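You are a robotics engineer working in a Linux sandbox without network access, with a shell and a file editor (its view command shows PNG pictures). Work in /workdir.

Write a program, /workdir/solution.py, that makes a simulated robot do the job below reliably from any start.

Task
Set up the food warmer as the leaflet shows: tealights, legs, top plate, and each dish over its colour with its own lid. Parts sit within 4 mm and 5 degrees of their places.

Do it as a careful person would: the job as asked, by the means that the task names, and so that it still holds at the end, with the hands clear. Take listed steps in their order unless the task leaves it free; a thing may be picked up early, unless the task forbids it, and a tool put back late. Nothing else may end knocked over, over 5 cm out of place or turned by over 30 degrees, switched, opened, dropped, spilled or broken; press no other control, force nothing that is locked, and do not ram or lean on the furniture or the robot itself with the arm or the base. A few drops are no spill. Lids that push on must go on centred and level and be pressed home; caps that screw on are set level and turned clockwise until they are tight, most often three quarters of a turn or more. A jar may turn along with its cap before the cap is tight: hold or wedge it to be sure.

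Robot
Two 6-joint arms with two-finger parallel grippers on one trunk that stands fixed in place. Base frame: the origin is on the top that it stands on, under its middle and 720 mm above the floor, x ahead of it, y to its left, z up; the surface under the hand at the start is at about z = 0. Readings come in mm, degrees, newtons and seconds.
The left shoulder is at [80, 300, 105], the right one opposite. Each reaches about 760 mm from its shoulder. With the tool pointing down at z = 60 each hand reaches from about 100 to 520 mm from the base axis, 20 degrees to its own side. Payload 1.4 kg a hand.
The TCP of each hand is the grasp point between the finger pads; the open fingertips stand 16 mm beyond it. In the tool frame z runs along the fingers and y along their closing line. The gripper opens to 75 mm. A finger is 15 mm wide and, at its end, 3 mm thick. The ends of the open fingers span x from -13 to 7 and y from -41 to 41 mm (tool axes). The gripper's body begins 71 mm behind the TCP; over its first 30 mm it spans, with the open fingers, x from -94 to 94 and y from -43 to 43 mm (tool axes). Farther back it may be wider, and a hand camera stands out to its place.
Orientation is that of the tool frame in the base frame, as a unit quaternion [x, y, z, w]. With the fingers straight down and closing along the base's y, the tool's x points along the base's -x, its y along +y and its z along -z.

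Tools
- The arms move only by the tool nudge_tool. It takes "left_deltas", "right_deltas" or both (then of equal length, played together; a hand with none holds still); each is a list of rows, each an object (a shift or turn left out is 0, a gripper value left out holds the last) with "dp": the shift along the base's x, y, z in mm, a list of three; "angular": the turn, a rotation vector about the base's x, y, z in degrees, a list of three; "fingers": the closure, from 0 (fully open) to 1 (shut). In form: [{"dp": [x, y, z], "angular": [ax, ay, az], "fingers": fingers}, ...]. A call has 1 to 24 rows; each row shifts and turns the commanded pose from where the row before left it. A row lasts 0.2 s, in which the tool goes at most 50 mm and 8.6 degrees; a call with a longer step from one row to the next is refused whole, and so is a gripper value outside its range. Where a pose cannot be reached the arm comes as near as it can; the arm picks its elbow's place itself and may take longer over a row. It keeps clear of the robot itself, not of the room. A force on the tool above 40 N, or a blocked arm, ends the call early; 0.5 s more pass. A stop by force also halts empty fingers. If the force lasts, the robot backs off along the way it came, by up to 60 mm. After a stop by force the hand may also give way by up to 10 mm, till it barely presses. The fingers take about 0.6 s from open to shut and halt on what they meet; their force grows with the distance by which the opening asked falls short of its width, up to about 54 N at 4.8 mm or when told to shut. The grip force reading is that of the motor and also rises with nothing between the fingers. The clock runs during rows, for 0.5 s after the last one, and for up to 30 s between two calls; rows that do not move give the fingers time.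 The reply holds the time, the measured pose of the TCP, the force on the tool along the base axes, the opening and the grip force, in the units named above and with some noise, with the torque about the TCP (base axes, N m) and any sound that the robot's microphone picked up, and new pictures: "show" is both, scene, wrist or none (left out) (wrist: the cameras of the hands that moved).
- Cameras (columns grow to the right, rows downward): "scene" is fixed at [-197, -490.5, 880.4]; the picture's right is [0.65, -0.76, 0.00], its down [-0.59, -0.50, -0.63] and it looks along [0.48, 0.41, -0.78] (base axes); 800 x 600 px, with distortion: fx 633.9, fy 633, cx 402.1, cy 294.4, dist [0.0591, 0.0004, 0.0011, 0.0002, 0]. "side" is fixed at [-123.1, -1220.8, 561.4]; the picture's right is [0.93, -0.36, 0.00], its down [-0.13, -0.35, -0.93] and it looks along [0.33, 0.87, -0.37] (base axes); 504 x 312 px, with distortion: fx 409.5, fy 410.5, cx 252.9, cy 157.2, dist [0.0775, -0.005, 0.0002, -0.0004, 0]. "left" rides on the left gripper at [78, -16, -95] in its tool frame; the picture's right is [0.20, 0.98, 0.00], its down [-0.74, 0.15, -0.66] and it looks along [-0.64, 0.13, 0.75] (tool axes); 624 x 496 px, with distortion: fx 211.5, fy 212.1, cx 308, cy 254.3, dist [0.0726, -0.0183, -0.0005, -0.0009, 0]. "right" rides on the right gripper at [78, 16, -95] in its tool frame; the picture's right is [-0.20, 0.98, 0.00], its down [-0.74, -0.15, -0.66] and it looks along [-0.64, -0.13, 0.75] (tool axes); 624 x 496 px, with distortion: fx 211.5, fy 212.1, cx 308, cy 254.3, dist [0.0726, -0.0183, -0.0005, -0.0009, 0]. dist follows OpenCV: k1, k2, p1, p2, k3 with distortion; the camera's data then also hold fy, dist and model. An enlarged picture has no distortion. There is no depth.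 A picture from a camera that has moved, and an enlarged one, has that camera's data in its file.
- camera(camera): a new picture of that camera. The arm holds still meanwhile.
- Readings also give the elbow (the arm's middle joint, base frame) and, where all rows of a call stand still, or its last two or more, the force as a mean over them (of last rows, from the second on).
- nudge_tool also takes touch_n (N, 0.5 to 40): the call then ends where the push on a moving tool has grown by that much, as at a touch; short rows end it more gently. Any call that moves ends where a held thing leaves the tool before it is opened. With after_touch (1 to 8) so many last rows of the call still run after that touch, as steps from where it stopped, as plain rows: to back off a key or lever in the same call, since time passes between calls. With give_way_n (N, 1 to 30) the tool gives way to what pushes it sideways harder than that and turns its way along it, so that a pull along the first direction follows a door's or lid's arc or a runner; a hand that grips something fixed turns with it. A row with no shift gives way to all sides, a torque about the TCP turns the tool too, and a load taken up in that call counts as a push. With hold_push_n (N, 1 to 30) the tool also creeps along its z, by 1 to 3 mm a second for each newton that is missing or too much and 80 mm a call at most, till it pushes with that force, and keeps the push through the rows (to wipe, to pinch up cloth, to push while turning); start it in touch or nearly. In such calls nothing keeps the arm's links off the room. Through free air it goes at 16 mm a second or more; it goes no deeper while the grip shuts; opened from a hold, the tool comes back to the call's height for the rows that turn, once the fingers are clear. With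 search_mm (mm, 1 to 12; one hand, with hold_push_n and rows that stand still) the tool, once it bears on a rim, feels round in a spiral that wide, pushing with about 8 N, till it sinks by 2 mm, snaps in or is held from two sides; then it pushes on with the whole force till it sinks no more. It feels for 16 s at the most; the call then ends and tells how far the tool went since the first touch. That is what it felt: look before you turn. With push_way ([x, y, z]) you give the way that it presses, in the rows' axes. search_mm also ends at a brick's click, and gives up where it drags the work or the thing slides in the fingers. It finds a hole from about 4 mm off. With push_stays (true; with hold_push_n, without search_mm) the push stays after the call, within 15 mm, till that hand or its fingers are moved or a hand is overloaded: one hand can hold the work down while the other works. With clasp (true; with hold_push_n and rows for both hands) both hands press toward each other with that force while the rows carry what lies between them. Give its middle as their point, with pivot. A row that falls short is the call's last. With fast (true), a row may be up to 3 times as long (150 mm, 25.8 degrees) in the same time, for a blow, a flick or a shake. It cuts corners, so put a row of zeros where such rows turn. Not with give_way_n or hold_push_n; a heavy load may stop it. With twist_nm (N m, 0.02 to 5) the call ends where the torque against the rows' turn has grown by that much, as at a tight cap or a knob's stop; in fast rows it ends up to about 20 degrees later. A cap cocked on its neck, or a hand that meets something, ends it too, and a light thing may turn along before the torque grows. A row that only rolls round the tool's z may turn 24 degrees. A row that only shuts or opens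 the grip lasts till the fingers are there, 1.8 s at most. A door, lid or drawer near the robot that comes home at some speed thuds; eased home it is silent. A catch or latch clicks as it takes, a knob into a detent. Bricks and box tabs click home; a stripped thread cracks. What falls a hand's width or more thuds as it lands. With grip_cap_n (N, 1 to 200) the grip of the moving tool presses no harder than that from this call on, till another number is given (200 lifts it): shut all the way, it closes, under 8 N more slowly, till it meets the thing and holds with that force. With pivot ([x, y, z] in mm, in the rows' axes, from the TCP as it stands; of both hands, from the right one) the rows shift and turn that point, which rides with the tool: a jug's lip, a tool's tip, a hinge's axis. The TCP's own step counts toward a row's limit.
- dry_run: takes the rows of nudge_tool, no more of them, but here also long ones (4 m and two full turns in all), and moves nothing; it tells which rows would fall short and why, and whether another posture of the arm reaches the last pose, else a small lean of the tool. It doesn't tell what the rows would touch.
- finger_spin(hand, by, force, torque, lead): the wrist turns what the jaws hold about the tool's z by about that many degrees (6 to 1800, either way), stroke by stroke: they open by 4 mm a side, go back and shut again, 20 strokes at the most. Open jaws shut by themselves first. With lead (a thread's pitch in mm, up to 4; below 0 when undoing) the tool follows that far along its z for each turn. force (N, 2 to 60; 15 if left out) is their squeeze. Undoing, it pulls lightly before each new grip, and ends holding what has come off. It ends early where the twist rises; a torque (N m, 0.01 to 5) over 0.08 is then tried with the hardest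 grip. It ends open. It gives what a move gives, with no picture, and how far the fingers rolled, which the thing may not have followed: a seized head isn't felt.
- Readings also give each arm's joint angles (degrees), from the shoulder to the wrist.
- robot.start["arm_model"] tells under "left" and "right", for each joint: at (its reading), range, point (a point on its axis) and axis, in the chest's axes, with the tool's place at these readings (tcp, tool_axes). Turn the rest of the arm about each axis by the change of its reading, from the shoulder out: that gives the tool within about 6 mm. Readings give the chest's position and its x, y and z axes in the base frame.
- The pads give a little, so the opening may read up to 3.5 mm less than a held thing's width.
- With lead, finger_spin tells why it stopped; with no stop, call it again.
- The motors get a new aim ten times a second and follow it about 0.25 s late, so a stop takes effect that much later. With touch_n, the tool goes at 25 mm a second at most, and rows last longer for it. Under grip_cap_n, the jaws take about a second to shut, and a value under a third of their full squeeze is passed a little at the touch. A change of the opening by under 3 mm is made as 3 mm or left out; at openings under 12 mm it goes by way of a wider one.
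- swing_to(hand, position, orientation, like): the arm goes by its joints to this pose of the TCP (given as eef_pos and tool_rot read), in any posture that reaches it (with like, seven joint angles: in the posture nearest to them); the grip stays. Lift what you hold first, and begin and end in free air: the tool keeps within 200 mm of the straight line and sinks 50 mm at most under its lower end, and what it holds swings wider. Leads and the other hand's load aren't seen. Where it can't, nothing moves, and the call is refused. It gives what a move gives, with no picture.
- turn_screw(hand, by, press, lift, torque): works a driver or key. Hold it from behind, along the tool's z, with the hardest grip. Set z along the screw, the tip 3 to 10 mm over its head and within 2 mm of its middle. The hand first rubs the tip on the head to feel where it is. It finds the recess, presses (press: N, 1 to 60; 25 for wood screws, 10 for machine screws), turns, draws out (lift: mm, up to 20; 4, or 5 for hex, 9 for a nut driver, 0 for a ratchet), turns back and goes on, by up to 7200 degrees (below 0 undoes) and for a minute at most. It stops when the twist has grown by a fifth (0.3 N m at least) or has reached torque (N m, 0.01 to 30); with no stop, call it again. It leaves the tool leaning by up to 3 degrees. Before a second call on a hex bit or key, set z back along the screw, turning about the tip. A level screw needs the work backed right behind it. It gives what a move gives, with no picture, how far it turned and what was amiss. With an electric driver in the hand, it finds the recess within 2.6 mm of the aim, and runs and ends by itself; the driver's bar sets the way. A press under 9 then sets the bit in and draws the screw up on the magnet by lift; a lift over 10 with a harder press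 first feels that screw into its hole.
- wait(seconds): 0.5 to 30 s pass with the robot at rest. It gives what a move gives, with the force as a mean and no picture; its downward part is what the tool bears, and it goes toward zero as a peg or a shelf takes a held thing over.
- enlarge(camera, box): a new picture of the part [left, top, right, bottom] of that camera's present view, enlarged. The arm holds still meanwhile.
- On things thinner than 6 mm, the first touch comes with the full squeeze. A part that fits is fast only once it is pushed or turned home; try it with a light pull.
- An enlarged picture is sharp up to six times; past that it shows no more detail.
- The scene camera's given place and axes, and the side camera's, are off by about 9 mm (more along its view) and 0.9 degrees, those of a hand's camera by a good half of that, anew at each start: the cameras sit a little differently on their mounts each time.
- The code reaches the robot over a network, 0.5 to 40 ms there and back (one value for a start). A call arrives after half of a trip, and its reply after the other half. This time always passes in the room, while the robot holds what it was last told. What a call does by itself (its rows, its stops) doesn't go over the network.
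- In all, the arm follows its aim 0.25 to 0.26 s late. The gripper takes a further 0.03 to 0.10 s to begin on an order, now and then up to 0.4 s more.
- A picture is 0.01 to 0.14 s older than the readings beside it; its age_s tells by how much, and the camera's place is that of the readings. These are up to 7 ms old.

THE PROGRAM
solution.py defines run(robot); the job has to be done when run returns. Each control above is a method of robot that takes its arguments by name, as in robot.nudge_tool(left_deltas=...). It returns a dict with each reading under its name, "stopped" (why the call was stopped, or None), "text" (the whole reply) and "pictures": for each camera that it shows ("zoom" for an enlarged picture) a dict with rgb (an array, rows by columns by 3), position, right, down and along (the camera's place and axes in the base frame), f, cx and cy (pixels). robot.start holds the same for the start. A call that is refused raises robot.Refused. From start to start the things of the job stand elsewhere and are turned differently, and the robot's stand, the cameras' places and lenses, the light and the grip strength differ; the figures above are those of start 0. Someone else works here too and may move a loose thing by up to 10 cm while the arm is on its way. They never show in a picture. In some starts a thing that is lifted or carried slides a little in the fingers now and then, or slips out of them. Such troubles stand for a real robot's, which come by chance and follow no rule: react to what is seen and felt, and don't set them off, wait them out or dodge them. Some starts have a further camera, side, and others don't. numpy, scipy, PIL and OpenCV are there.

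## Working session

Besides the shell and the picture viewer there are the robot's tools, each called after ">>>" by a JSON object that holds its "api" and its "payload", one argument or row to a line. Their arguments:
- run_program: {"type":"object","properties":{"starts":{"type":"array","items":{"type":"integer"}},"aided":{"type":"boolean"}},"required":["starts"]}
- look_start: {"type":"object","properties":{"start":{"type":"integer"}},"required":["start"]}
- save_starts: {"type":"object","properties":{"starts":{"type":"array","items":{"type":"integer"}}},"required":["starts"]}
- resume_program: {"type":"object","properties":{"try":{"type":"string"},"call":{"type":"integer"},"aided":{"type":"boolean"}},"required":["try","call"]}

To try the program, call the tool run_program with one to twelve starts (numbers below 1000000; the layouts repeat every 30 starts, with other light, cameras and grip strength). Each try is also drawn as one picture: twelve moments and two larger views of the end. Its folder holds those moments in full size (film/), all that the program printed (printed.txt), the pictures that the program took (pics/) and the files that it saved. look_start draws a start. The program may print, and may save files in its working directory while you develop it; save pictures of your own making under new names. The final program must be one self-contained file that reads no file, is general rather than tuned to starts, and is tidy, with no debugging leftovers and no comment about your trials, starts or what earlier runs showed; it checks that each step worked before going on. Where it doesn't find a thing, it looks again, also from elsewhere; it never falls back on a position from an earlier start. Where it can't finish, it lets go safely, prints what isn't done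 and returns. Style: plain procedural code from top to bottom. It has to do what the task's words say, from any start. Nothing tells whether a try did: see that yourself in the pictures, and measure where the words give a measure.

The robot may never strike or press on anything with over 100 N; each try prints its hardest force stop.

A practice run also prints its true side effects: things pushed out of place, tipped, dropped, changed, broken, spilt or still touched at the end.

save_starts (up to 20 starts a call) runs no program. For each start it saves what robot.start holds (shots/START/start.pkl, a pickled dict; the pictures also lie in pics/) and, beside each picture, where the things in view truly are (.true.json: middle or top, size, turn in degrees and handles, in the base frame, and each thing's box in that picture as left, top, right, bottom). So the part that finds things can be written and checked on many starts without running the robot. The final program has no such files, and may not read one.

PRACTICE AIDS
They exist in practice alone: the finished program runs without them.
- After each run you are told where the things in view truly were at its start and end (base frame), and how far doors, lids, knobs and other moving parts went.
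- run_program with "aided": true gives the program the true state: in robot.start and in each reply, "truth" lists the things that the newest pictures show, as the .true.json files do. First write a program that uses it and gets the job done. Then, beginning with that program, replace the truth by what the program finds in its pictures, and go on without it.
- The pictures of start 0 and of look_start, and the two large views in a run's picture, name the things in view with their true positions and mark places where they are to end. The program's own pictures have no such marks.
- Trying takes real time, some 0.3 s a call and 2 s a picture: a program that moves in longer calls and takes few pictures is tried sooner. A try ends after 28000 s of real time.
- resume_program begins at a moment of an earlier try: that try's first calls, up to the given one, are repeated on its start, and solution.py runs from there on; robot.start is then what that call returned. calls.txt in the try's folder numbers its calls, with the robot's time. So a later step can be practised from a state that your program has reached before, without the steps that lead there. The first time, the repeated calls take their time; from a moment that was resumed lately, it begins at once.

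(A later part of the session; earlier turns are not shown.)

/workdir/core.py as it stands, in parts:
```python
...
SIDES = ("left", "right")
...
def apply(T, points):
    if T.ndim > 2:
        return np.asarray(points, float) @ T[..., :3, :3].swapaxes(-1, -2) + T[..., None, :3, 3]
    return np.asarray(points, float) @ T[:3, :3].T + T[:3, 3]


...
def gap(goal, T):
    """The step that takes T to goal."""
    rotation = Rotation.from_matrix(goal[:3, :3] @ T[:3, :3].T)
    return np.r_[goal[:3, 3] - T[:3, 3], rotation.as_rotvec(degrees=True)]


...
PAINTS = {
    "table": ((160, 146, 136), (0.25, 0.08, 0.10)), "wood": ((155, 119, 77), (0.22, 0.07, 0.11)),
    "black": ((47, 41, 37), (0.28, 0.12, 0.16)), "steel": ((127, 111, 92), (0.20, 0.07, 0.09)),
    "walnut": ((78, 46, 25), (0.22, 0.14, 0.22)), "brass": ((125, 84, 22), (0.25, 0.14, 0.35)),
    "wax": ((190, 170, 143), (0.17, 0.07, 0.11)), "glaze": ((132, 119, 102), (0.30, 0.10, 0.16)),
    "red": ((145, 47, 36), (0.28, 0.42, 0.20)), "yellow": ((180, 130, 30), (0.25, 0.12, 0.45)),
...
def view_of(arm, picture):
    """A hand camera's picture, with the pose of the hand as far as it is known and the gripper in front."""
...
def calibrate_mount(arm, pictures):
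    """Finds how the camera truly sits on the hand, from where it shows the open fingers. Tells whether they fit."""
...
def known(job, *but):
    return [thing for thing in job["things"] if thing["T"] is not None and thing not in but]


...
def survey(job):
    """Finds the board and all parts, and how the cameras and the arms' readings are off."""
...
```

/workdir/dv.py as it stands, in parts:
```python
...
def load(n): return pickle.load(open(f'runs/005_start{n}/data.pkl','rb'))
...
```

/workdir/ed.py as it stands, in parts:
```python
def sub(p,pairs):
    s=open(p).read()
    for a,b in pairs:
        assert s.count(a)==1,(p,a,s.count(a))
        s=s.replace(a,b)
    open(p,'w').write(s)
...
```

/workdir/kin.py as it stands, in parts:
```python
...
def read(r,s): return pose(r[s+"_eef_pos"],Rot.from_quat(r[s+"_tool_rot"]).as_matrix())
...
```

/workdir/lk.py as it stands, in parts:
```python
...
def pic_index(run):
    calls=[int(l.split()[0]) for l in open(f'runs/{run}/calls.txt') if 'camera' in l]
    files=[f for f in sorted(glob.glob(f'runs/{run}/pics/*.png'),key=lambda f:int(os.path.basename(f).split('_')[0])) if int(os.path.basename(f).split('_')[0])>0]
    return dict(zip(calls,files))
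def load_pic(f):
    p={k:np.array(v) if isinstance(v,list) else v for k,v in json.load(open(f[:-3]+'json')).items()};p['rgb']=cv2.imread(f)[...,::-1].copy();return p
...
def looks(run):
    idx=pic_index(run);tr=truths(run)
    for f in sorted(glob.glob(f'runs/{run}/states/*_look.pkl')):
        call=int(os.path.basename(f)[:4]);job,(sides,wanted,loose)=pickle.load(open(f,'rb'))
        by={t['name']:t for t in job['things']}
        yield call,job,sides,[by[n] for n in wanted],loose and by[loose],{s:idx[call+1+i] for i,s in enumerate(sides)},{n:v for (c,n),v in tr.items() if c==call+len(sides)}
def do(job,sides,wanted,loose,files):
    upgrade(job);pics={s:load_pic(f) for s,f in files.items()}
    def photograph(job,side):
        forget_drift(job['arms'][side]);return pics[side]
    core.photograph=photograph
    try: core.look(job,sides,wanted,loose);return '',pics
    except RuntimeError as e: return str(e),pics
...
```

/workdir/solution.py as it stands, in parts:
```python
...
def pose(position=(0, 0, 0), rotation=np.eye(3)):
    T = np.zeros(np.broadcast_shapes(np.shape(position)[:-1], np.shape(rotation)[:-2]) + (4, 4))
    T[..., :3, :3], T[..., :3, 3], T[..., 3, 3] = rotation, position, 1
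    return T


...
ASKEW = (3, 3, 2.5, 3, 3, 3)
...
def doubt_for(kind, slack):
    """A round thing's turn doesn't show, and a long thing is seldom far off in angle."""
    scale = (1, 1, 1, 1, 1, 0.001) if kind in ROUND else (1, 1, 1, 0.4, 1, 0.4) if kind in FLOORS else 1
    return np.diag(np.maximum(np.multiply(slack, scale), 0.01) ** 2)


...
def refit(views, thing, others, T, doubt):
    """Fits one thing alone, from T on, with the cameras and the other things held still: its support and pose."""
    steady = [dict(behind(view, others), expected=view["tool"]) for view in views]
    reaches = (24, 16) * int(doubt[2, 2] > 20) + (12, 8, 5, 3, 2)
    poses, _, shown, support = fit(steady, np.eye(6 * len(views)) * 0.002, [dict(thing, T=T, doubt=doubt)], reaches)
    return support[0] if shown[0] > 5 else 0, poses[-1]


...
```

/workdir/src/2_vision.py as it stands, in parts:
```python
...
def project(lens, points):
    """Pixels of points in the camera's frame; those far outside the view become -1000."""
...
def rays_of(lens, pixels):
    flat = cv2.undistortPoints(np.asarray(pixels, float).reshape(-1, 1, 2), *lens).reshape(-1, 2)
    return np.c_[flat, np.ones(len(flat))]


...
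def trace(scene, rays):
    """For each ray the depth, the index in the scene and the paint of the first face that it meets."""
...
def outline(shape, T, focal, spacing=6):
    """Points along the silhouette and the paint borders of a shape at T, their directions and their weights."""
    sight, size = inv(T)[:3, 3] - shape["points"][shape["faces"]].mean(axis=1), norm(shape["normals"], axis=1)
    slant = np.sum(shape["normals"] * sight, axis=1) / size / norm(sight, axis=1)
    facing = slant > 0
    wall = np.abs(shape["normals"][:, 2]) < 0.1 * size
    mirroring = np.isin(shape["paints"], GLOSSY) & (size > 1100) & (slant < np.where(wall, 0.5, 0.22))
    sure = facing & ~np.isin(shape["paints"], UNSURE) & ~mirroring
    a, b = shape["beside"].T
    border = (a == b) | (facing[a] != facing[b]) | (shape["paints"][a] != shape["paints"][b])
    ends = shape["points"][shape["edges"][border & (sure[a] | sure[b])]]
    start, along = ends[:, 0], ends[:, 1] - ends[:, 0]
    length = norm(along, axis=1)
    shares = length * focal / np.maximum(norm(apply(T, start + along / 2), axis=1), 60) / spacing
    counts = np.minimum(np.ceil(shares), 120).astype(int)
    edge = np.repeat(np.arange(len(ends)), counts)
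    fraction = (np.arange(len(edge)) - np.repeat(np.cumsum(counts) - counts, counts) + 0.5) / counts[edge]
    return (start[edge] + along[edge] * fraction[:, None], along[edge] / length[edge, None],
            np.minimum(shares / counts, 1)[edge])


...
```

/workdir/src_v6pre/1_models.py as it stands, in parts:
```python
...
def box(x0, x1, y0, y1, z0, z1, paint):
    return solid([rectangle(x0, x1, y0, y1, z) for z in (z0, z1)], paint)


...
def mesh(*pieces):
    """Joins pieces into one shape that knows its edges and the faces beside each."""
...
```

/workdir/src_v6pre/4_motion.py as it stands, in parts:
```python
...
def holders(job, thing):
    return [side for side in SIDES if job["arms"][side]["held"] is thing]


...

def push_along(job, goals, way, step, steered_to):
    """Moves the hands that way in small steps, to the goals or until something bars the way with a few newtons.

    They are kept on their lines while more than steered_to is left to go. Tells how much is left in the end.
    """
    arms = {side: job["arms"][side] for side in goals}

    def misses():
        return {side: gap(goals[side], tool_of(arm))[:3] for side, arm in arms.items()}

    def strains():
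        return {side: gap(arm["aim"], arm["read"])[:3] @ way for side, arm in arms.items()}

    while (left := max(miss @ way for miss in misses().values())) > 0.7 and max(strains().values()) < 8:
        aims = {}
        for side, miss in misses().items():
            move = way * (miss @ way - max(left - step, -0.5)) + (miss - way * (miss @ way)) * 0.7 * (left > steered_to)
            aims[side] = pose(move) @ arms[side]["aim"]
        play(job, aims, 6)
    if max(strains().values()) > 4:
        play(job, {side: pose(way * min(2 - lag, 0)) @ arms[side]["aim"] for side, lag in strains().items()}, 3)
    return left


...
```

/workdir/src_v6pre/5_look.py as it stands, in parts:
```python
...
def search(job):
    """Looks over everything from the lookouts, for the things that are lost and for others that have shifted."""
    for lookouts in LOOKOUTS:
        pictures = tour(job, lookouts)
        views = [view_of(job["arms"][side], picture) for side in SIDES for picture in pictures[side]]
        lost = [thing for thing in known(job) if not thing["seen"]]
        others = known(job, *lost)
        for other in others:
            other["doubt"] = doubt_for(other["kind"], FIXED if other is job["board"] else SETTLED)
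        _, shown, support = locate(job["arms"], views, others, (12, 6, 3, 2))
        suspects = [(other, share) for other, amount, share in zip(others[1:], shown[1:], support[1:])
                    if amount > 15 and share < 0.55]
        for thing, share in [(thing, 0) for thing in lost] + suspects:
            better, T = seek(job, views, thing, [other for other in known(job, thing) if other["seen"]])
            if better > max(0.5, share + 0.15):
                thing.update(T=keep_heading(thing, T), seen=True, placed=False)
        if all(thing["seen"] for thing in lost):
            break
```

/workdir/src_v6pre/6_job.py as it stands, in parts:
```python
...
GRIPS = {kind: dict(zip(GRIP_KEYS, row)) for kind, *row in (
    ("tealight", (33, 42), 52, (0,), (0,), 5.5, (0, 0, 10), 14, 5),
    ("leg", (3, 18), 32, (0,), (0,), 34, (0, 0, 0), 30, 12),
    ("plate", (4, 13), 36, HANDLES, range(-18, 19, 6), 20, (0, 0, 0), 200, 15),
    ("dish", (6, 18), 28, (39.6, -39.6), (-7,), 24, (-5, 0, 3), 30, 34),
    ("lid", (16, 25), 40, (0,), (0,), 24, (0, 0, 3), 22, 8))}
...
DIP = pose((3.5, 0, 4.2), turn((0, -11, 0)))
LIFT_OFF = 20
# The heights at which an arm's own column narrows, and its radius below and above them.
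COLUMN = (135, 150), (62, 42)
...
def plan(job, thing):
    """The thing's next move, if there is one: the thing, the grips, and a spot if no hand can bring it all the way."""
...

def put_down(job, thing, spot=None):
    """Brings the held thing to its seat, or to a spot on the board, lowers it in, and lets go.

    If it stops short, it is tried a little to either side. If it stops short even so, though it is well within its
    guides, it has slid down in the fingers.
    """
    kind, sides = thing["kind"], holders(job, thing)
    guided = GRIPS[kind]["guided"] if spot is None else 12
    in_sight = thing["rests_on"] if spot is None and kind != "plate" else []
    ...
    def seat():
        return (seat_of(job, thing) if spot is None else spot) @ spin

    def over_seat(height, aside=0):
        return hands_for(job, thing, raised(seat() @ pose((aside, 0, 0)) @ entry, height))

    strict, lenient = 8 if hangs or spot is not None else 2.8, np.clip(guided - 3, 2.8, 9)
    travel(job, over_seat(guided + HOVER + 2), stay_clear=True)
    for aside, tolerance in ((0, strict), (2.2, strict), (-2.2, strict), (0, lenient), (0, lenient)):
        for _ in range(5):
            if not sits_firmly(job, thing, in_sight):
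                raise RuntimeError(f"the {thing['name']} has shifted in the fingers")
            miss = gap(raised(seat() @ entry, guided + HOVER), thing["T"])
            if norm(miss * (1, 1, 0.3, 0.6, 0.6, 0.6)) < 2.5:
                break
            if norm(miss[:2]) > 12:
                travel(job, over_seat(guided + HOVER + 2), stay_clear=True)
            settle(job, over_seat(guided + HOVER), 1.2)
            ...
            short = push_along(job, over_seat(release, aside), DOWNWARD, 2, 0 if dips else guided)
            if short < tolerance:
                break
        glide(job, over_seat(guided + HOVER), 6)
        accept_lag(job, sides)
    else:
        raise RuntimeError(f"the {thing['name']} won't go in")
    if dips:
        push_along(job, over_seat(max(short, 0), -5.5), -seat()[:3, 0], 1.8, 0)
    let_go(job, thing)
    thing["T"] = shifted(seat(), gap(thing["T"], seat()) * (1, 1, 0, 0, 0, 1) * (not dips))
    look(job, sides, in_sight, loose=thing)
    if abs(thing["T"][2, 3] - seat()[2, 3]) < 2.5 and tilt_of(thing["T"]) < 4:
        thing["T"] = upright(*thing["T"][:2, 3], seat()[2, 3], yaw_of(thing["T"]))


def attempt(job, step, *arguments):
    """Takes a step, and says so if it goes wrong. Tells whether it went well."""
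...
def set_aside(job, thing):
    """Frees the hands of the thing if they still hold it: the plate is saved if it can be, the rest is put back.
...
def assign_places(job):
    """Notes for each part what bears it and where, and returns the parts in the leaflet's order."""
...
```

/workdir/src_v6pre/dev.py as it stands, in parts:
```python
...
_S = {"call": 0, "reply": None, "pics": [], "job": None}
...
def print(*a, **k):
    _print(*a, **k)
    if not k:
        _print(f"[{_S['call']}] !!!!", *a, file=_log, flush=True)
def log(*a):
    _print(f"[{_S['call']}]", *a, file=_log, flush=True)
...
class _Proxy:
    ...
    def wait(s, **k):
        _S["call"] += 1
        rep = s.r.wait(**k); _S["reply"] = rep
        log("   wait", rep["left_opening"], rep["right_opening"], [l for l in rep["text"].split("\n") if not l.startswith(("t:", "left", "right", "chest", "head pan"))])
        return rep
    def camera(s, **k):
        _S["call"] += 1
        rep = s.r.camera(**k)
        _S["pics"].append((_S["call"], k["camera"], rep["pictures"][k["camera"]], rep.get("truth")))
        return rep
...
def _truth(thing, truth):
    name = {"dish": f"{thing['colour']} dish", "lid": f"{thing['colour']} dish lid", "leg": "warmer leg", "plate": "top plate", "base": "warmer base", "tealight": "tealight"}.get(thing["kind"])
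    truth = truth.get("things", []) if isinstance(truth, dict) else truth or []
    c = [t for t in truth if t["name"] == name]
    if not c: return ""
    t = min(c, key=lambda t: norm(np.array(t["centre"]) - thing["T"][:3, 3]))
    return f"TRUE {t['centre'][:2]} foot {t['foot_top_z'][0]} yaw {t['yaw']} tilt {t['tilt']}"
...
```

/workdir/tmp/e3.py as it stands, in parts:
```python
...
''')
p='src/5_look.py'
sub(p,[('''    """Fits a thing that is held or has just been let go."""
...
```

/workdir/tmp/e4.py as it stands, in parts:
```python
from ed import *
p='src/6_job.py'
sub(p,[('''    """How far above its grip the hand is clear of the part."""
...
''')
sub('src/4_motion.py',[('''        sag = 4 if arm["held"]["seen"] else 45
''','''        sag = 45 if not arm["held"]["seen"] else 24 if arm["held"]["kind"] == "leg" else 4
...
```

View /workdir/tmp/c.png

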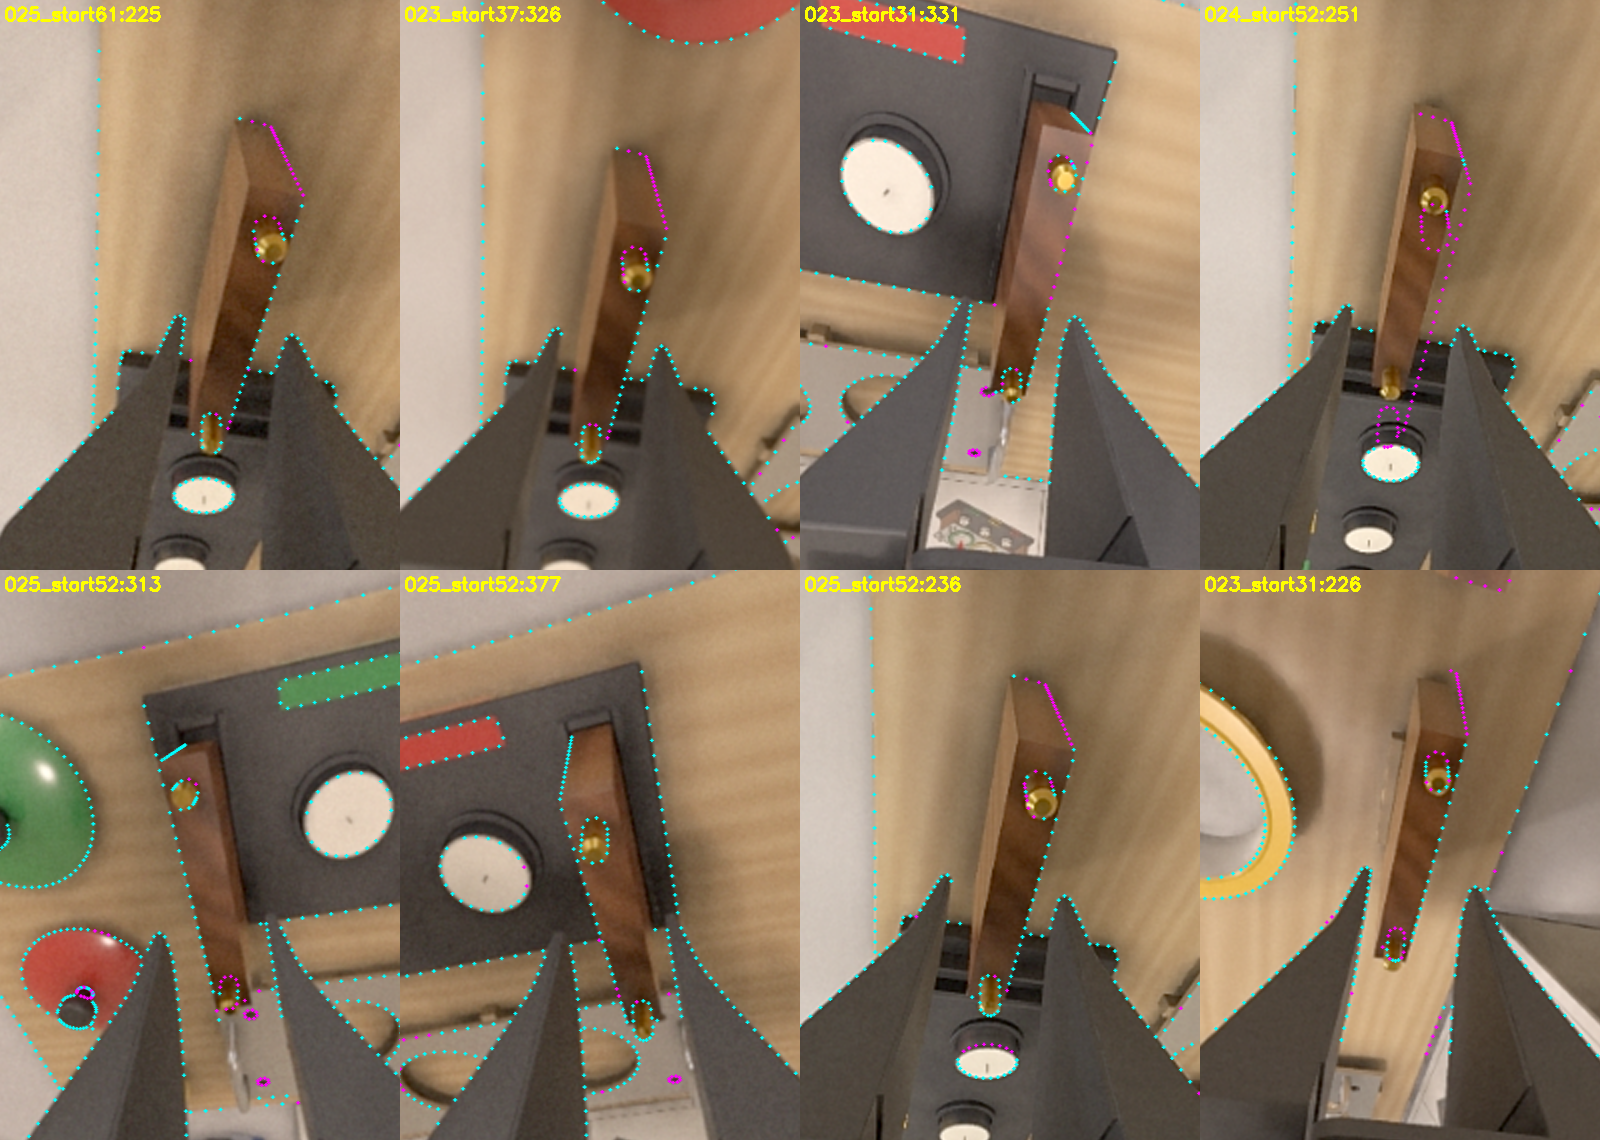

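```bash
cd /workdir && cat > tmp/e1.py <<'EOF'
from ed import *
sub('src/2_vision.py',[("""    shares = length * focal / np.maximum(norm(apply(T, start + along / 2), axis=1), 60) / spacing
""","""    sight = start + along / 2 - inv(T)[:3, 3]
    shares = norm(np.cross(along, sight), axis=1) * focal / np.maximum(norm(sight, axis=1), 60) ** 2 / spacing
""")])
EOF
PYTHONPATH=. python3 tmp/e1.py && ./build.sh && (python3 t35.py loose 0 '025*' '023*' '022*' > tmp/a.txt 2>&1 &  python3 t35.py held 3 '025*' '023*' > tmp/b.txt 2>&1; wait); cat tmp/a.txt tmp/b.txt
```

```text
025_start52 475 leg 1 [-3.   0.9  0.9  9.6] [0.58, 0.59, 0.8] True 
025_start52 479 leg 1 [-1.   0.3 -3.9  5.9] [0.42, 0.42, 0.88] True 
025_start52 483 leg 1 [ 0.2 -0.  -3.3  3.9] [0.78, 0.73, 0.85] True 
023_start31 222 leg 2 [ 1.7  2.8 -7.5  3.5] [0.67, 0.68, 0.79] True 
023_start31 226 leg 2 [ 1.3  3.  -7.3  3.3] [0.64, 0.64, 0.76] True 
023_start31 331 leg 1 [-1.4  0.9 -1.1 -6.7] [0.38, 0.36, 0.6] False the leg 1 isn't where it was
023_start39 265 leg 1 [ -1.4 -17.   35.7   3.7] [0.23, 0.28, 0.47] False the leg 1 isn't where it was
97 mean [0.13, 0.13, -0.03, 0.78, 0.84, 1.88] sd [0.68, 1.86, 3.82, 1.46, 0.11, 0.99] sup pct [0.47, 0.67, 0.75, 0.88] 68s
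025_start52 271 leg 1 [ 1.9 -1.5 -3.9 -1.6] [0.34, 0.32, 0.67, 0.62] True 
025_start52 467 leg 1 [ 2.  -0.2  4.4 -4.2] [0.09, 0.47, 0.31, 0.3] True 
025_start52 491 leg 1 [10.3  9.5 51.8 -6.9] [0.41, 0.13, 0.57, 0.58] True 
025_start55 283 leg 1 [-1.9 -1.5  4.9  1.7] [0.82] True 
025_start57 216 leg 2 [ 1.9  0.3 -3.3  0. ] [0.65, 0.39, 0.66, 0.66] True 
025_start57 248 leg 2 [ 2.6  1.5 -3.1 -0.9] [0.72, 0.49, 0.73, 0.72] True 
025_start58 317 leg 1 [ 1.9 -1.1 -3.6 -0.5] [0.2, 0.17, 0.63, 0.69] True 
023_start17 255 leg 1 [ 2.8 -1.1 -6.3  0.2] [0.74, 0.34, 0.71, 0.75] True 
023_start26 240 leg 2 [ 2.2  1.  -3.   0.4] [0.77, 0.34, 0.77, 0.85] True 
023_start31 233 leg 2 [ 0.9  2.7 -5.5  3.5] [0.11, 0.02, 0.65, 0.75] True 
023_start42 240 leg 2 [ 0.  -2.8 -8.7  1. ] [0.14, 0.1, 0.48, 0.6] True 
023_start42 339 leg 1 [  3.1   3.4 -11.9   1.5] [0.46, 0.6, 0.41, 0.68] True 
171 mean [0.63, 0.17, -0.27, 0.02, 0.76, 3.58] sd [1.01, 1.08, 4.34, 0.84, 0.08, 0.95] sup pct [0.47, 0.6, 0.73, 0.77] 90s
```

```bash
cd /workdir && sed -n '/^def gripper_shape/,/^$/p;/^FINGER/,/^$/p' src/*.py && cat > tmp/d1.py <<'EOF'
from lk import *
run='025_start52'
for call,job,sides,wanted,loose,files,tr in looks(run):
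    if call+1==285:
        msg,pics=do(job,sides,wanted,loose,files);arm=job['arms'][sides[0]];view=view_of(arm,pics[sides[0]]);cam=view['tool']@view['mount']
        things=known(job);scene=[(t['shape'],inv(cam)@t['T']) for t in things]+view['in_front'];t=arm['held']
        T=inv(cam)@t['T'];local,d,w=outline(t['shape'],T,211)
        px=project(view['lens'],apply(T,local));sel=(local[:,2]>76)&(px[:,1]>300)
        names=list(PAINTS)
        for p,l in zip(px[sel],local[sel]):
            r=trace(scene,rays_of(view['lens'],p+np.array([[-3,0],[0,0],[3,0],[0,3]])))
            print(p,l,r[1],[names[i] for i in r[2]])
EOF
PYTHONPATH=. python3 tmp/d1.py
```

```text
FINGER = [(-58, -45, 5.5, 3.6, 27.3), (-45, -42, 5.7, 2.8, 21.8), (-25, -40, 6, 1.6, 12.9),
          (-6, -24, 5, 0.1, 6.8), (10, -11.8, 6, 0, 3.7), (16, -5.2, 5.7, 0, 2.5)]
FINGERTIP = 16.0
FULL_OPENING = 75.0

def gripper_shape(opening):
    fingers = [solid([rectangle(x0, x1, *sorted((way * (opening / 2 + y0), way * (opening / 2 + y1))), z)
                      for z, x0, x1, y0, y1 in FINGER], "finger") for way in (1, -1)]
    return mesh(*fingers, box(-100, 12, -68, 68, -150, -54, "unknown"))
Traceback (most recent call last):
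  File "/workdir/tmp/d1.py", line 1, in <module>
    from lk import *
  File "/workdir/lk.py", line 2, in <module>
    import sys,glob,json,pickle,time,os,re,cv2,numpy as np,core
ModuleNotFoundError: No module named 'cv2'
```

```bash
cd /workdir && cat > tmp/e1.py <<'EOF'
from ed import *
sub('src/1_models.py' if 'def gripper_shape' in open('src/1_models.py').read() else 'src/2_vision.py',[("""    return mesh(*fingers, box(-100, 12, -68, 68, -150, -54, "unknown"))
""","""    brackets = [box(-100, 12, *sorted((way * (opening / 2 + 3), way * 68)), -66, -54, "unknown") for way in (1, -1)]
    return mesh(*fingers, *brackets, box(-100, 12, -68, 68, -150, -66, "unknown"))
""")])
EOF
PYTHONPATH=. python3 tmp/e1.py && ./build.sh && python3 lv.py 400,330,800,900 4 025_start52:285 023_start37:226 023_start39:245 025_start62:200 025_start57:248 023_start31:300 025_start55:286 025_start52:250
```

```text
(no output)
```

View /workdir/tmp/c.png

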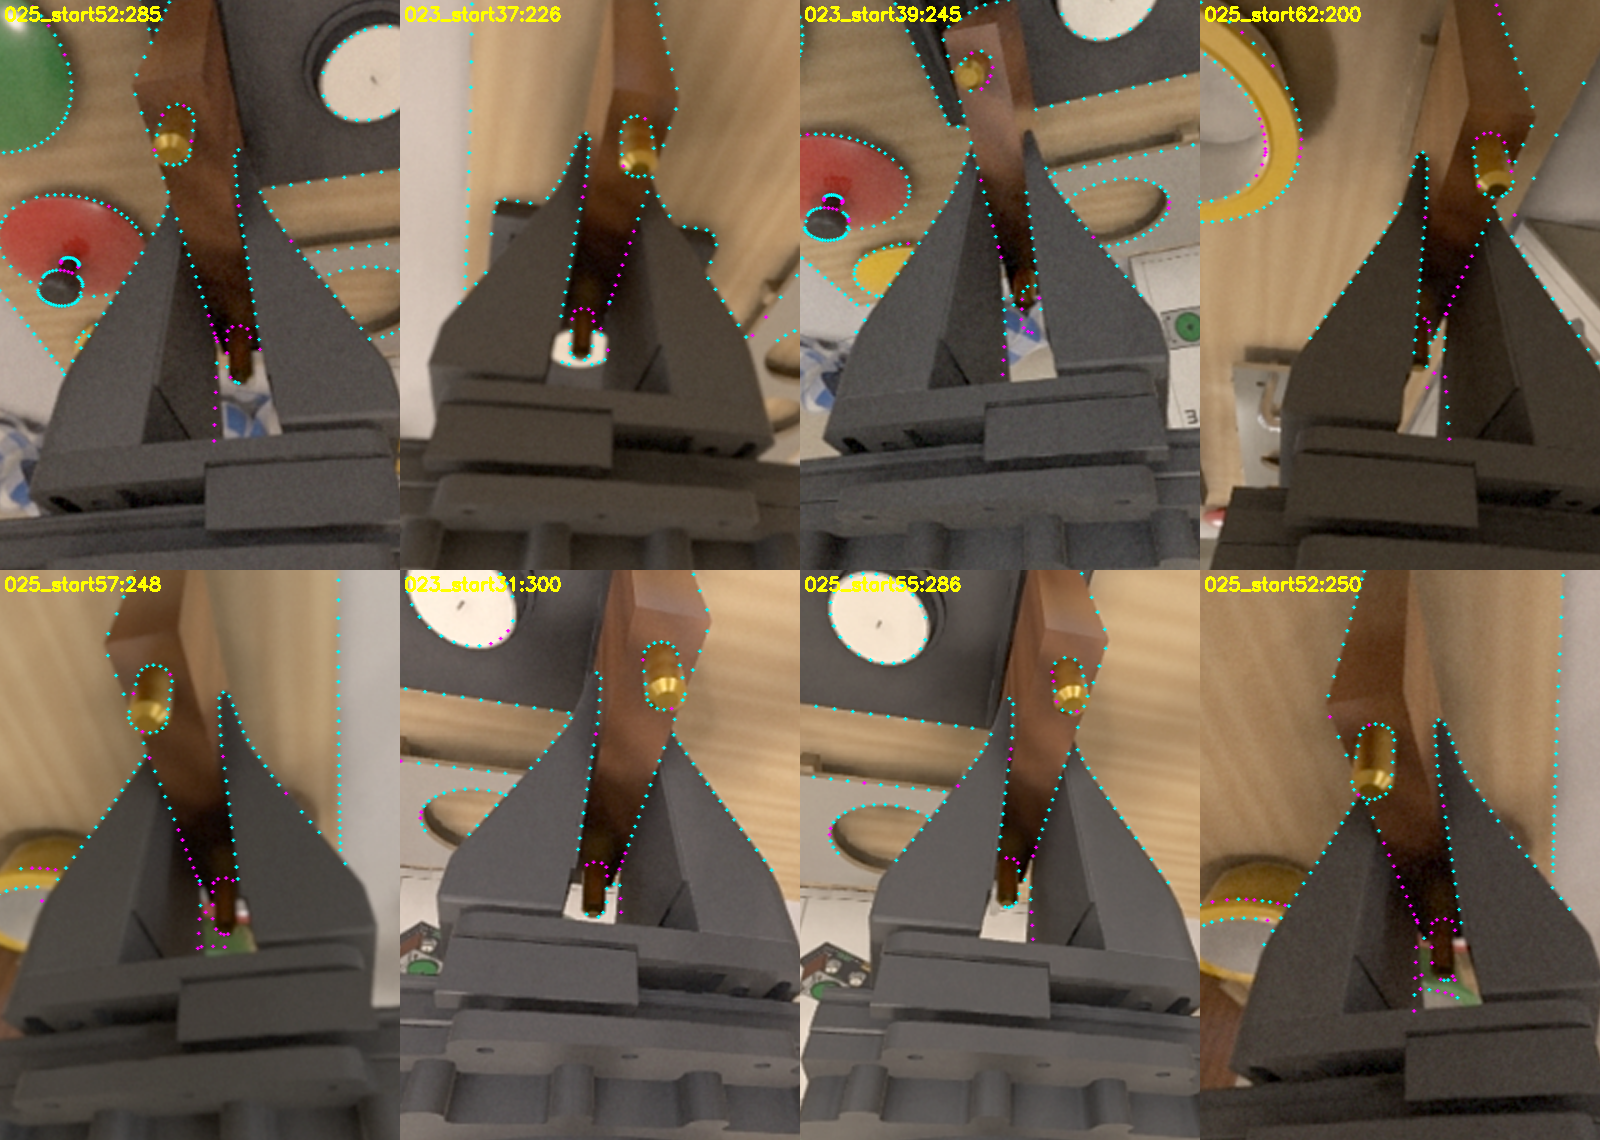

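```bash
cd /workdir && (python3 t35.py held 0 '025*' '023*' > tmp/a.txt 2>&1 &  python3 t35.py held 3 '025*' '023*' > tmp/b.txt 2>&1; wait); cat tmp/a.txt tmp/b.txt; cat > t36.py <<'EOF'
from lk import *
from t11 import state
E=[]
for d in sorted(glob.glob('runs/025*')+glob.glob('runs/023*')):
    run=os.path.basename(d);idx=pic_index(run);job,_=pickle.load(open(sorted(glob.glob(d+'/states/*survey.pkl'))[0],'rb'))
    fs=list(idx.values())[:9]
    for side in SIDES:
        arm=job['arms'][side];old=arm['mount'];arm['mount']=arm['read_mount'];arm['opening']=75
        ok=calibrate_mount(arm,[load_pic(f) for f in fs if side in f]);E.append(np.r_[gap(arm['mount'],old)*(1,1 if side=='left' else -1,1,1,1,1),ok])
E=np.array(E);print(E.mean(0).round(2).tolist(),E.std(0).round(2).tolist())
EOF
python3 t36.py
```

```text
025_start52 467 leg 1 [ 0.4 -0.8  1.8  2.4] [0.12, 0.49, 0.27, 0.65] True 
025_start52 491 leg 1 [ 9.5 10.  53.3 -7. ] [0.62, 0.51, 0.67, 0.66] True 
023_start37 242 leg 1 [-1.2  1.5  4.5 -1.7] [0.58, 0.61, 0.57, 0.7] True 
023_start39 245 leg 1 [-4.8  1.3  9.   0.8] [0.04, 0.18, 0.2, 0.64] True 
171 mean [0.39, 0.22, 0.6, 0.05, 0.71, 3.73] sd [0.94, 0.99, 4.18, 0.76, 0.07, 0.83] sup pct [0.45, 0.62, 0.66, 0.7] 124s
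025_start52 271 leg 1 [ 2.  -1.5 -4.3 -1.8] [0.34, 0.32, 0.67, 0.67] True 
025_start52 467 leg 1 [ 2.  -0.2  4.4 -4.2] [0.08, 0.47, 0.28, 0.42] True 
025_start52 491 leg 1 [ 9.7  9.9 53.  -7. ] [0.4, 0.13, 0.64, 0.67] True 
025_start57 216 leg 2 [ 1.9  0.3 -3.3 -0. ] [0.6, 0.36, 0.56, 0.57] True 
025_start58 317 leg 1 [ 1.7 -0.9 -3.  -0.7] [0.21, 0.17, 0.52, 0.67] True 
025_start60 285 leg 2 [ 1.  -0.4 -4.3  0.8] [0.53, 0.17, 0.54, 0.58] True 
023_start31 233 leg 2 [ 0.2  2.  -7.   3.8] [0.09, 0.02, 0.43, 0.64] True 
023_start42 339 leg 1 [ 1.6  3.2 -4.5  3.2] [0.41, 0.48, 0.39, 0.57] True 
171 mean [0.57, 0.19, -0.05, 0.02, 0.71, 3.85] sd [0.9, 1.03, 4.24, 0.87, 0.07, 0.58] sup pct [0.46, 0.6, 0.66, 0.7] 124s
[0.07, 0.05, -0.05, -0.0, -0.03, -0.01, 1.0] [0.08, 0.06, 0.12, 0.01, 0.01, 0.03, 0.0]
```

```bash
cd /workdir && cat build.sh && cat > tmp/e1.py <<'EOF'
from ed import *
sub('src/5_look.py',[("""        for thing, share in [(thing, 0) for thing in lost] + suspects:
""","""        lost.sort(key=lambda thing: -refit(views, thing, others, thing["T"], doubt_for(thing["kind"], ASKEW))[0])
        for thing, share in [(thing, 0) for thing in lost] + suspects:
""")])
sub('src/4_motion.py',[("""def push_along(job, goals, way, step, steered_to):
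    \"\"\"Moves the hands that way in small steps, to the goals or until something bars the way with a few newtons.
""","""def push_along(job, goals, way, step, steered_to, strain=8):
    \"\"\"Moves the hands that way in small steps, to the goals or until they trail by the strain, a few newtons' worth.
"""),("max(strains().values()) < 8:","max(strains().values()) < strain:")])
sub('src/6_job.py',[("""("tealight", (33, 42), 52, (0,), (0,), 5.5,""","""("tealight", (33, 42), 52, (0,), (0,), 7,"""),
("""    for aside, tolerance in ((0, strict), (2.2, strict), (-2.2, strict), (0, lenient), (0, lenient)):
""","""    for aside, tolerance in [(aside, strict) for aside in (0, 2.2, -2.2, 4.5, -4.5)] + [(0, lenient)] * 2:
"""),
("""        push_along(job, over_seat(max(short, 0), -5.5), -seat()[:3, 0], 1.8, 0)
""","""        slide_home(job, over_seat, seat, short)
"""),
("""def put_down(job""","""def slide_home(job, over_seat, seat, short):
    push_along(job, over_seat(-3, -10), seat()[:3, :3] @ SLIDE, 2, np.inf, 11)


def put_down(job"""),
("""LIFT_OFF = 20
""","""SLIDE = np.array((-0.95, 0, -0.31))
LIFT_OFF = 20
""")])
open('src/dev_tea.py','w').write('''

# ==== stress test of the tealight's insertion ====
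_seat_of, _slide, _put = seat_of, slide_home, put_down
def seat_of(job, thing):
    return pose(_S.get("bias", np.zeros(3)) * bool(holders(job, thing))) @ _seat_of(job, thing)
def slide_home(job, over_seat, seat, short):
    if _S["variant"] == "A": push_along(job, over_seat(max(short, 0), -5.5), -seat()[:3, 0], 1.8, 0)
    else: _slide(job, over_seat, seat, short)
    _S["axis"] = seat()[:3, :3]
def build(job):
    global is_seated
    order = assign_places(job); rng = _S["rng"]; n = 0; real = is_seated; _S["variant"] = "B"
    for thing in order[:3]:
        for k in range(8):
            if not thing["placed"]: attempt(job, move_on, thing); set_aside(job, thing)
        for k in range(5):
            if not thing["placed"]: break
            n += 1; _S["variant"] = "AB"[n % 3 > 0]; GRIPS["tealight"]["tips"] = 5.5 if _S["variant"] == "A" else 7
            is_seated = lambda *a: False
            ok = attempt(job, pick, *plan(job, thing)[:2]); is_seated = real
            if not ok: set_aside(job, thing); continue
            _S["bias"] = rng.uniform(-1, 1, 3) * (2.5, 2.5, 2)
            attempt(job, put_down, thing); bias = _S.pop("bias"); set_aside(job, thing)
            job["robot"].wait(seconds=2)
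            rep = job["robot"].camera(camera="right" if thing["along"] * job["base"]["T"][1, 1] < 50 else "left"); del _S["pics"][:]
            log("TEATEST", _S["variant"], bias @ _S["axis"], real(thing, seat_of(job, thing)), _truth(thing, rep.get("truth")))
            thing["placed"] = real(thing, seat_of(job, thing)); _S["variant"] = "B"; GRIPS["tealight"]["tips"] = 7
            for j in range(4):
                if not thing["placed"]: attempt(job, move_on, thing); set_aside(job, thing)
''')
EOF
PYTHONPATH=. python3 tmp/e1.py && ./build.sh dev && cat src/dev_tea.py >> solution.py && python3 -c "import ast;ast.parse(open('solution.py').read())"
```

```text
#!/bin/bash
# build.sh [dev [faults-dict]]
cd /workdir; cat src/[0-9]_*.py > solution.py; cp solution.py core.py
if [ "$1" = dev ]; then cat src/dev.py >> solution.py; if [ -n "$2" ]; then echo "_FAULTS.update($2)" >> solution.py; fi; fi
```

>>> {"api": "run_program", "payload": {
  "starts": [63,48,37,56],
  "aided": true
}}

```text
start 63: the program ran to its end; ended at 768 s after 552 calls; force stops 0; side effects: none; picture: runs/026_start63/film.png
truly, at the start (base frame, mm): warmer leg middle [441.0, 215.0, 53.0], turned 0.0 degrees; warmer leg middle [441.0, 338.0, 53.0], turned 0.0 degrees; top plate middle [406.0, -190.0, 40.0], turned -90.0 degrees; tealight middle [473.0, 40.0, 16.0], turned -90.0 degrees; red dish middle [221.0, 185.0, 27.0], turned -90.0 degrees; red dish lid middle [331.0, -450.0, 29.0], turned -90.0 degrees; tealight middle [473.0, 112.0, 16.0], turned -90.0 degrees; yellow dish middle [346.0, 205.0, 27.0], turned -90.0 degrees; yellow dish lid middle [445.0, -450.0, 29.0], turned -90.0 degrees; tealight middle [371.0, 325.0, 16.0], turned -90.0 degrees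; green dish middle [271.0, 315.0, 27.0], turned -90.0 degrees; green dish lid middle [217.0, -450.0, 29.0], turned -90.0 degrees; warmer base middle [241.0, -190.0, 21.0], turned -90.0 degrees; warmer parts board middle [331.0, -60.0, 10.0], turned -90.0 degrees; blue drying cloth middle [602.0, -497.0, 22.0], its own corners [[544.0, -388.0, 1.0], [603.0, -503.0, 1.0], [513.0, -625.0, 13.0], [666.0, -511.0, 1.0]], 18% lying open; food warmer leaflet middle [599.0, -60.0, 133.0], turned -90.0 degrees
truly, at the end (base frame, mm): warmer leg middle [441.0, 215.0, 53.0], turned 0.0 degrees; warmer leg middle [441.0, 338.0, 53.0], turned 0.0 degrees; top plate middle [406.0, -190.0, 40.0], turned -90.0 degrees; tealight middle [241.0, -287.0, 30.0], turned 144.0 degrees; red dish middle [221.0, 185.0, 27.0], turned -90.0 degrees; red dish lid middle [331.0, -450.0, 29.0], turned -90.0 degrees; tealight middle [243.0, -190.0, 32.0], turned -93.0 degrees; yellow dish middle [346.0, 205.0, 27.0], turned -90.0 degrees; yellow dish lid middle [445.0, -450.0, 29.0], turned -90.0 degrees; tealight middle [240.0, -92.0, 30.0], turned 138.0 degrees; green dish middle [271.0, 315.0, 27.0], turned -90.0 degrees; green dish lid middle [217.0, -450.0, 29.0], turned -90.0 degrees; warmer base middle [241.0, -190.0, 21.0], turned -90.0 degrees; blue drying cloth middle [602.0, -497.0, 22.0], its own corners [[544.0, -388.0, 1.0], [603.0, -503.0, 1.0], [513.0, -625.0, 13.0], [666.0, -511.0, 1.0]], 18% lying open; warmer parts board middle [331.0, -60.0, 10.0], turned -90.0 degrees
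Setback: the fingers missed the tealight 3.
Setback: the fingers missed the tealight 3.
Setback: the fingers missed the tealight 3.
Setback: the fingers missed the tealight 2.
Setback: the fingers missed the tealight 2.
Setback: the fingers missed the tealight 1.
Setback: the fingers missed the tealight 1.
Setback: the fingers missed the tealight 1.
Setback: the fingers missed the tealight 1.
Not in place: plate, red dish, yellow dish, green dish, red lid, yellow lid, green lid, leg 1, leg 2, tealight 2

start 48: the program ran to its end; ended at 636 s after 397 calls; force stops 0; side effects: none; picture: runs/026_start48/film.png
truly, at the start (base frame, mm): warmer leg middle [441.0, 215.0, 53.0], turned 0.0 degrees; warmer leg middle [441.0, 338.0, 53.0], turned 0.0 degrees; top plate middle [406.0, -190.0, 40.0], turned -90.0 degrees; tealight middle [473.0, 40.0, 16.0], turned -90.0 degrees; red dish middle [221.0, 185.0, 27.0], turned -90.0 degrees; red dish lid middle [331.0, -450.0, 29.0], turned -90.0 degrees; tealight middle [473.0, 112.0, 16.0], turned -90.0 degrees; yellow dish middle [346.0, 205.0, 27.0], turned -90.0 degrees; yellow dish lid middle [445.0, -450.0, 29.0], turned -90.0 degrees; tealight middle [371.0, 325.0, 16.0], turned -90.0 degrees; green dish middle [271.0, 315.0, 27.0], turned -90.0 degrees; green dish lid middle [217.0, -450.0, 29.0], turned -90.0 degrees; warmer base middle [241.0, -190.0, 21.0], turned -90.0 degrees; food warmer leaflet middle [609.0, -124.0, 133.0], turned -90.0 degrees; warmer parts board middle [331.0, -60.0, 10.0], turned -90.0 degrees; blue drying cloth middle [602.0, -497.0, 22.0], its own corners [[544.0, -388.0, 1.0], [603.0, -503.0, 1.0], [513.0, -625.0, 13.0], [666.0, -511.0, 1.0]], 18% lying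 open
truly, at the end (base frame, mm): warmer leg middle [441.0, 215.0, 53.0], turned 0.0 degrees; warmer leg middle [441.0, 338.0, 53.0], turned 0.0 degrees; top plate middle [406.0, -190.0, 40.0], turned -90.0 degrees; tealight middle [241.0, -288.0, 30.0], turned 25.0 degrees; red dish middle [221.0, 185.0, 27.0], turned -90.0 degrees; red dish lid middle [331.0, -450.0, 29.0], turned -90.0 degrees; tealight middle [241.0, -190.0, 30.0], turned -91.0 degrees; yellow dish middle [346.0, 205.0, 27.0], turned -90.0 degrees; yellow dish lid middle [445.0, -450.0, 29.0], turned -90.0 degrees; tealight middle [241.0, -93.0, 30.0], turned 105.0 degrees; green dish middle [271.0, 315.0, 27.0], turned -90.0 degrees; green dish lid middle [217.0, -450.0, 29.0], turned -90.0 degrees; warmer base middle [241.0, -190.0, 21.0], turned -90.0 degrees; blue drying cloth middle [602.0, -497.0, 22.0], its own corners [[544.0, -388.0, 1.0], [603.0, -503.0, 1.0], [513.0, -625.0, 13.0], [666.0, -511.0, 1.0]], 18% lying open; warmer parts board middle [331.0, -60.0, 10.0], turned -90.0 degrees
Setback: the fingers missed the tealight 2.
Setback: the fingers missed the tealight 2.
Setback: the fingers missed the tealight 2.
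Setback: the fingers missed the tealight 2.
Setback: the fingers missed the tealight 3.
Setback: the fingers missed the tealight 3.
Setback: the fingers missed the tealight 3.
Setback: the fingers missed the tealight 3.
Setback: the fingers missed the tealight 3.
Setback: the fingers missed the tealight 1.
Setback: the fingers missed the tealight 1.
Setback: the fingers missed the tealight 1.
Setback: the fingers missed the tealight 1.
Setback: the fingers missed the tealight 1.
Not in place: plate, red dish, yellow dish, green dish, red lid, yellow lid, green lid, leg 1, leg 2

start 37: the program ran to its end; ended at 1103 s after 853 calls; force stops 0; side effects: none; picture: runs/026_start37/film.png
truly, at the start (base frame, mm): warmer leg middle [441.0, 215.0, 53.0], turned 0.0 degrees; warmer leg middle [441.0, 338.0, 53.0], turned 0.0 degrees; top plate middle [406.0, -190.0, 40.0], turned -90.0 degrees; tealight middle [473.0, 40.0, 16.0], turned -90.0 degrees; red dish middle [221.0, 185.0, 27.0], turned -90.0 degrees; red dish lid middle [331.0, -450.0, 29.0], turned -90.0 degrees; tealight middle [473.0, 112.0, 16.0], turned -90.0 degrees; yellow dish middle [346.0, 205.0, 27.0], turned -90.0 degrees; yellow dish lid middle [445.0, -450.0, 29.0], turned -90.0 degrees; tealight middle [371.0, 325.0, 16.0], turned -90.0 degrees; green dish middle [271.0, 315.0, 27.0], turned -90.0 degrees; green dish lid middle [217.0, -450.0, 29.0], turned -90.0 degrees; warmer base middle [241.0, -190.0, 21.0], turned -90.0 degrees; warmer parts board middle [331.0, -60.0, 10.0], turned -90.0 degrees; food warmer leaflet middle [605.0, -73.0, 133.0], turned -89.0 degrees; blue drying cloth middle [602.0, -497.0, 22.0], its own corners [[544.0, -388.0, 1.0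], [603.0, -503.0, 1.0], [513.0, -625.0, 13.0], [666.0, -511.0, 1.0]], 18% lying open
truly, at the end (base frame, mm): warmer leg middle [441.0, 215.0, 53.0], turned 0.0 degrees; warmer leg middle [441.0, 338.0, 53.0], turned 0.0 degrees; top plate middle [406.0, -190.0, 40.0], turned -90.0 degrees; tealight middle [242.0, -288.0, 32.0], turned 35.0 degrees; red dish middle [221.0, 185.0, 27.0], turned -90.0 degrees; red dish lid middle [331.0, -450.0, 29.0], turned -90.0 degrees; tealight middle [244.0, -189.0, 33.0], turned -97.0 degrees; yellow dish middle [346.0, 205.0, 27.0], turned -90.0 degrees; yellow dish lid middle [445.0, -450.0, 29.0], turned -90.0 degrees; tealight middle [244.0, -92.0, 33.0], turned 105.0 degrees; green dish middle [271.0, 315.0, 27.0], turned -90.0 degrees; green dish lid middle [217.0, -450.0, 29.0], turned -90.0 degrees; warmer base middle [241.0, -190.0, 21.0], turned -90.0 degrees; warmer parts board middle [331.0, -60.0, 10.0], turned -90.0 degrees; blue drying cloth middle [602.0, -497.0, 22.0], its own corners [[544.0, -388.0, 1.0], [603.0, -503.0, 1.0], [513.0, -625.0, 13.0], [666.0, -511.0, 1.0]], 18% lying open
Setback: the tealight 3 has been moved.
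Setback: the fingers missed the tealight 3.
Setback: the tealight 1 slipped out of the right hand.
Not in place: plate, red dish, yellow dish, green dish, red lid, yellow lid, green lid, leg 1, leg 2, tealight 1, tealight 2, tealight 3

start 56: the program ran to its end; ended at 805 s after 596 calls; force stops 0; side effects: none; picture: runs/026_start56/film.png
truly, at the start (base frame, mm): warmer leg middle [441.0, 215.0, 53.0], turned 0.0 degrees; warmer leg middle [441.0, 338.0, 53.0], turned 0.0 degrees; top plate middle [406.0, -190.0, 40.0], turned -90.0 degrees; tealight middle [473.0, 40.0, 16.0], turned -90.0 degrees; red dish middle [221.0, 185.0, 27.0], turned -90.0 degrees; red dish lid middle [331.0, -450.0, 29.0], turned -90.0 degrees; tealight middle [473.0, 112.0, 16.0], turned -90.0 degrees; yellow dish middle [346.0, 205.0, 27.0], turned -90.0 degrees; yellow dish lid middle [445.0, -450.0, 29.0], turned -90.0 degrees; tealight middle [371.0, 325.0, 16.0], turned -90.0 degrees; green dish middle [271.0, 315.0, 27.0], turned -90.0 degrees; green dish lid middle [217.0, -450.0, 29.0], turned -90.0 degrees; warmer base middle [241.0, -190.0, 21.0], turned -90.0 degrees; warmer parts board middle [331.0, -60.0, 10.0], turned -90.0 degrees; blue drying cloth middle [602.0, -497.0, 22.0], its own corners [[544.0, -388.0, 1.0], [603.0, -503.0, 1.0], [513.0, -625.0, 13.0], [666.0, -511.0, 1.0]], 18% lying open; food warmer leaflet middle [599.0, -60.0, 133.0], turned -90.0 degrees
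truly, at the end (base frame, mm): warmer leg middle [441.0, 215.0, 53.0], turned 0.0 degrees; warmer leg middle [441.0, 338.0, 53.0], turned 0.0 degrees; top plate middle [406.0, -190.0, 40.0], turned -90.0 degrees; tealight middle [241.0, -287.0, 30.0], turned 17.0 degrees; red dish middle [221.0, 185.0, 27.0], turned -90.0 degrees; red dish lid middle [331.0, -450.0, 29.0], turned -90.0 degrees; tealight middle [241.0, -189.0, 30.0], turned -148.0 degrees; yellow dish middle [346.0, 205.0, 27.0], turned -90.0 degrees; yellow dish lid middle [445.0, -450.0, 29.0], turned -90.0 degrees; tealight middle [241.0, -92.0, 30.0], turned 77.0 degrees; green dish middle [271.0, 315.0, 27.0], turned -90.0 degrees; green dish lid middle [217.0, -450.0, 29.0], turned -90.0 degrees; warmer base middle [241.0, -190.0, 21.0], turned -90.0 degrees; blue drying cloth middle [602.0, -497.0, 22.0], its own corners [[544.0, -388.0, 1.0], [603.0, -503.0, 1.0], [513.0, -625.0, 13.0], [666.0, -511.0, 1.0]], 18% lying open; warmer parts board middle [331.0, -60.0, 10.0], turned -90.0 degrees
Setback: the fingers missed the tealight 3.
Setback: the fingers missed the tealight 3.
Setback: the fingers missed the tealight 2.
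Setback: the fingers missed the tealight 2.
Setback: the fingers missed the tealight 2.
Setback: the fingers missed the tealight 1.
Setback: the fingers missed the tealight 1.
Setback: the fingers missed the tealight 1.
Not in place: plate, red dish, yellow dish, green dish, red lid, yellow lid, green lid, leg 1, leg 2
```

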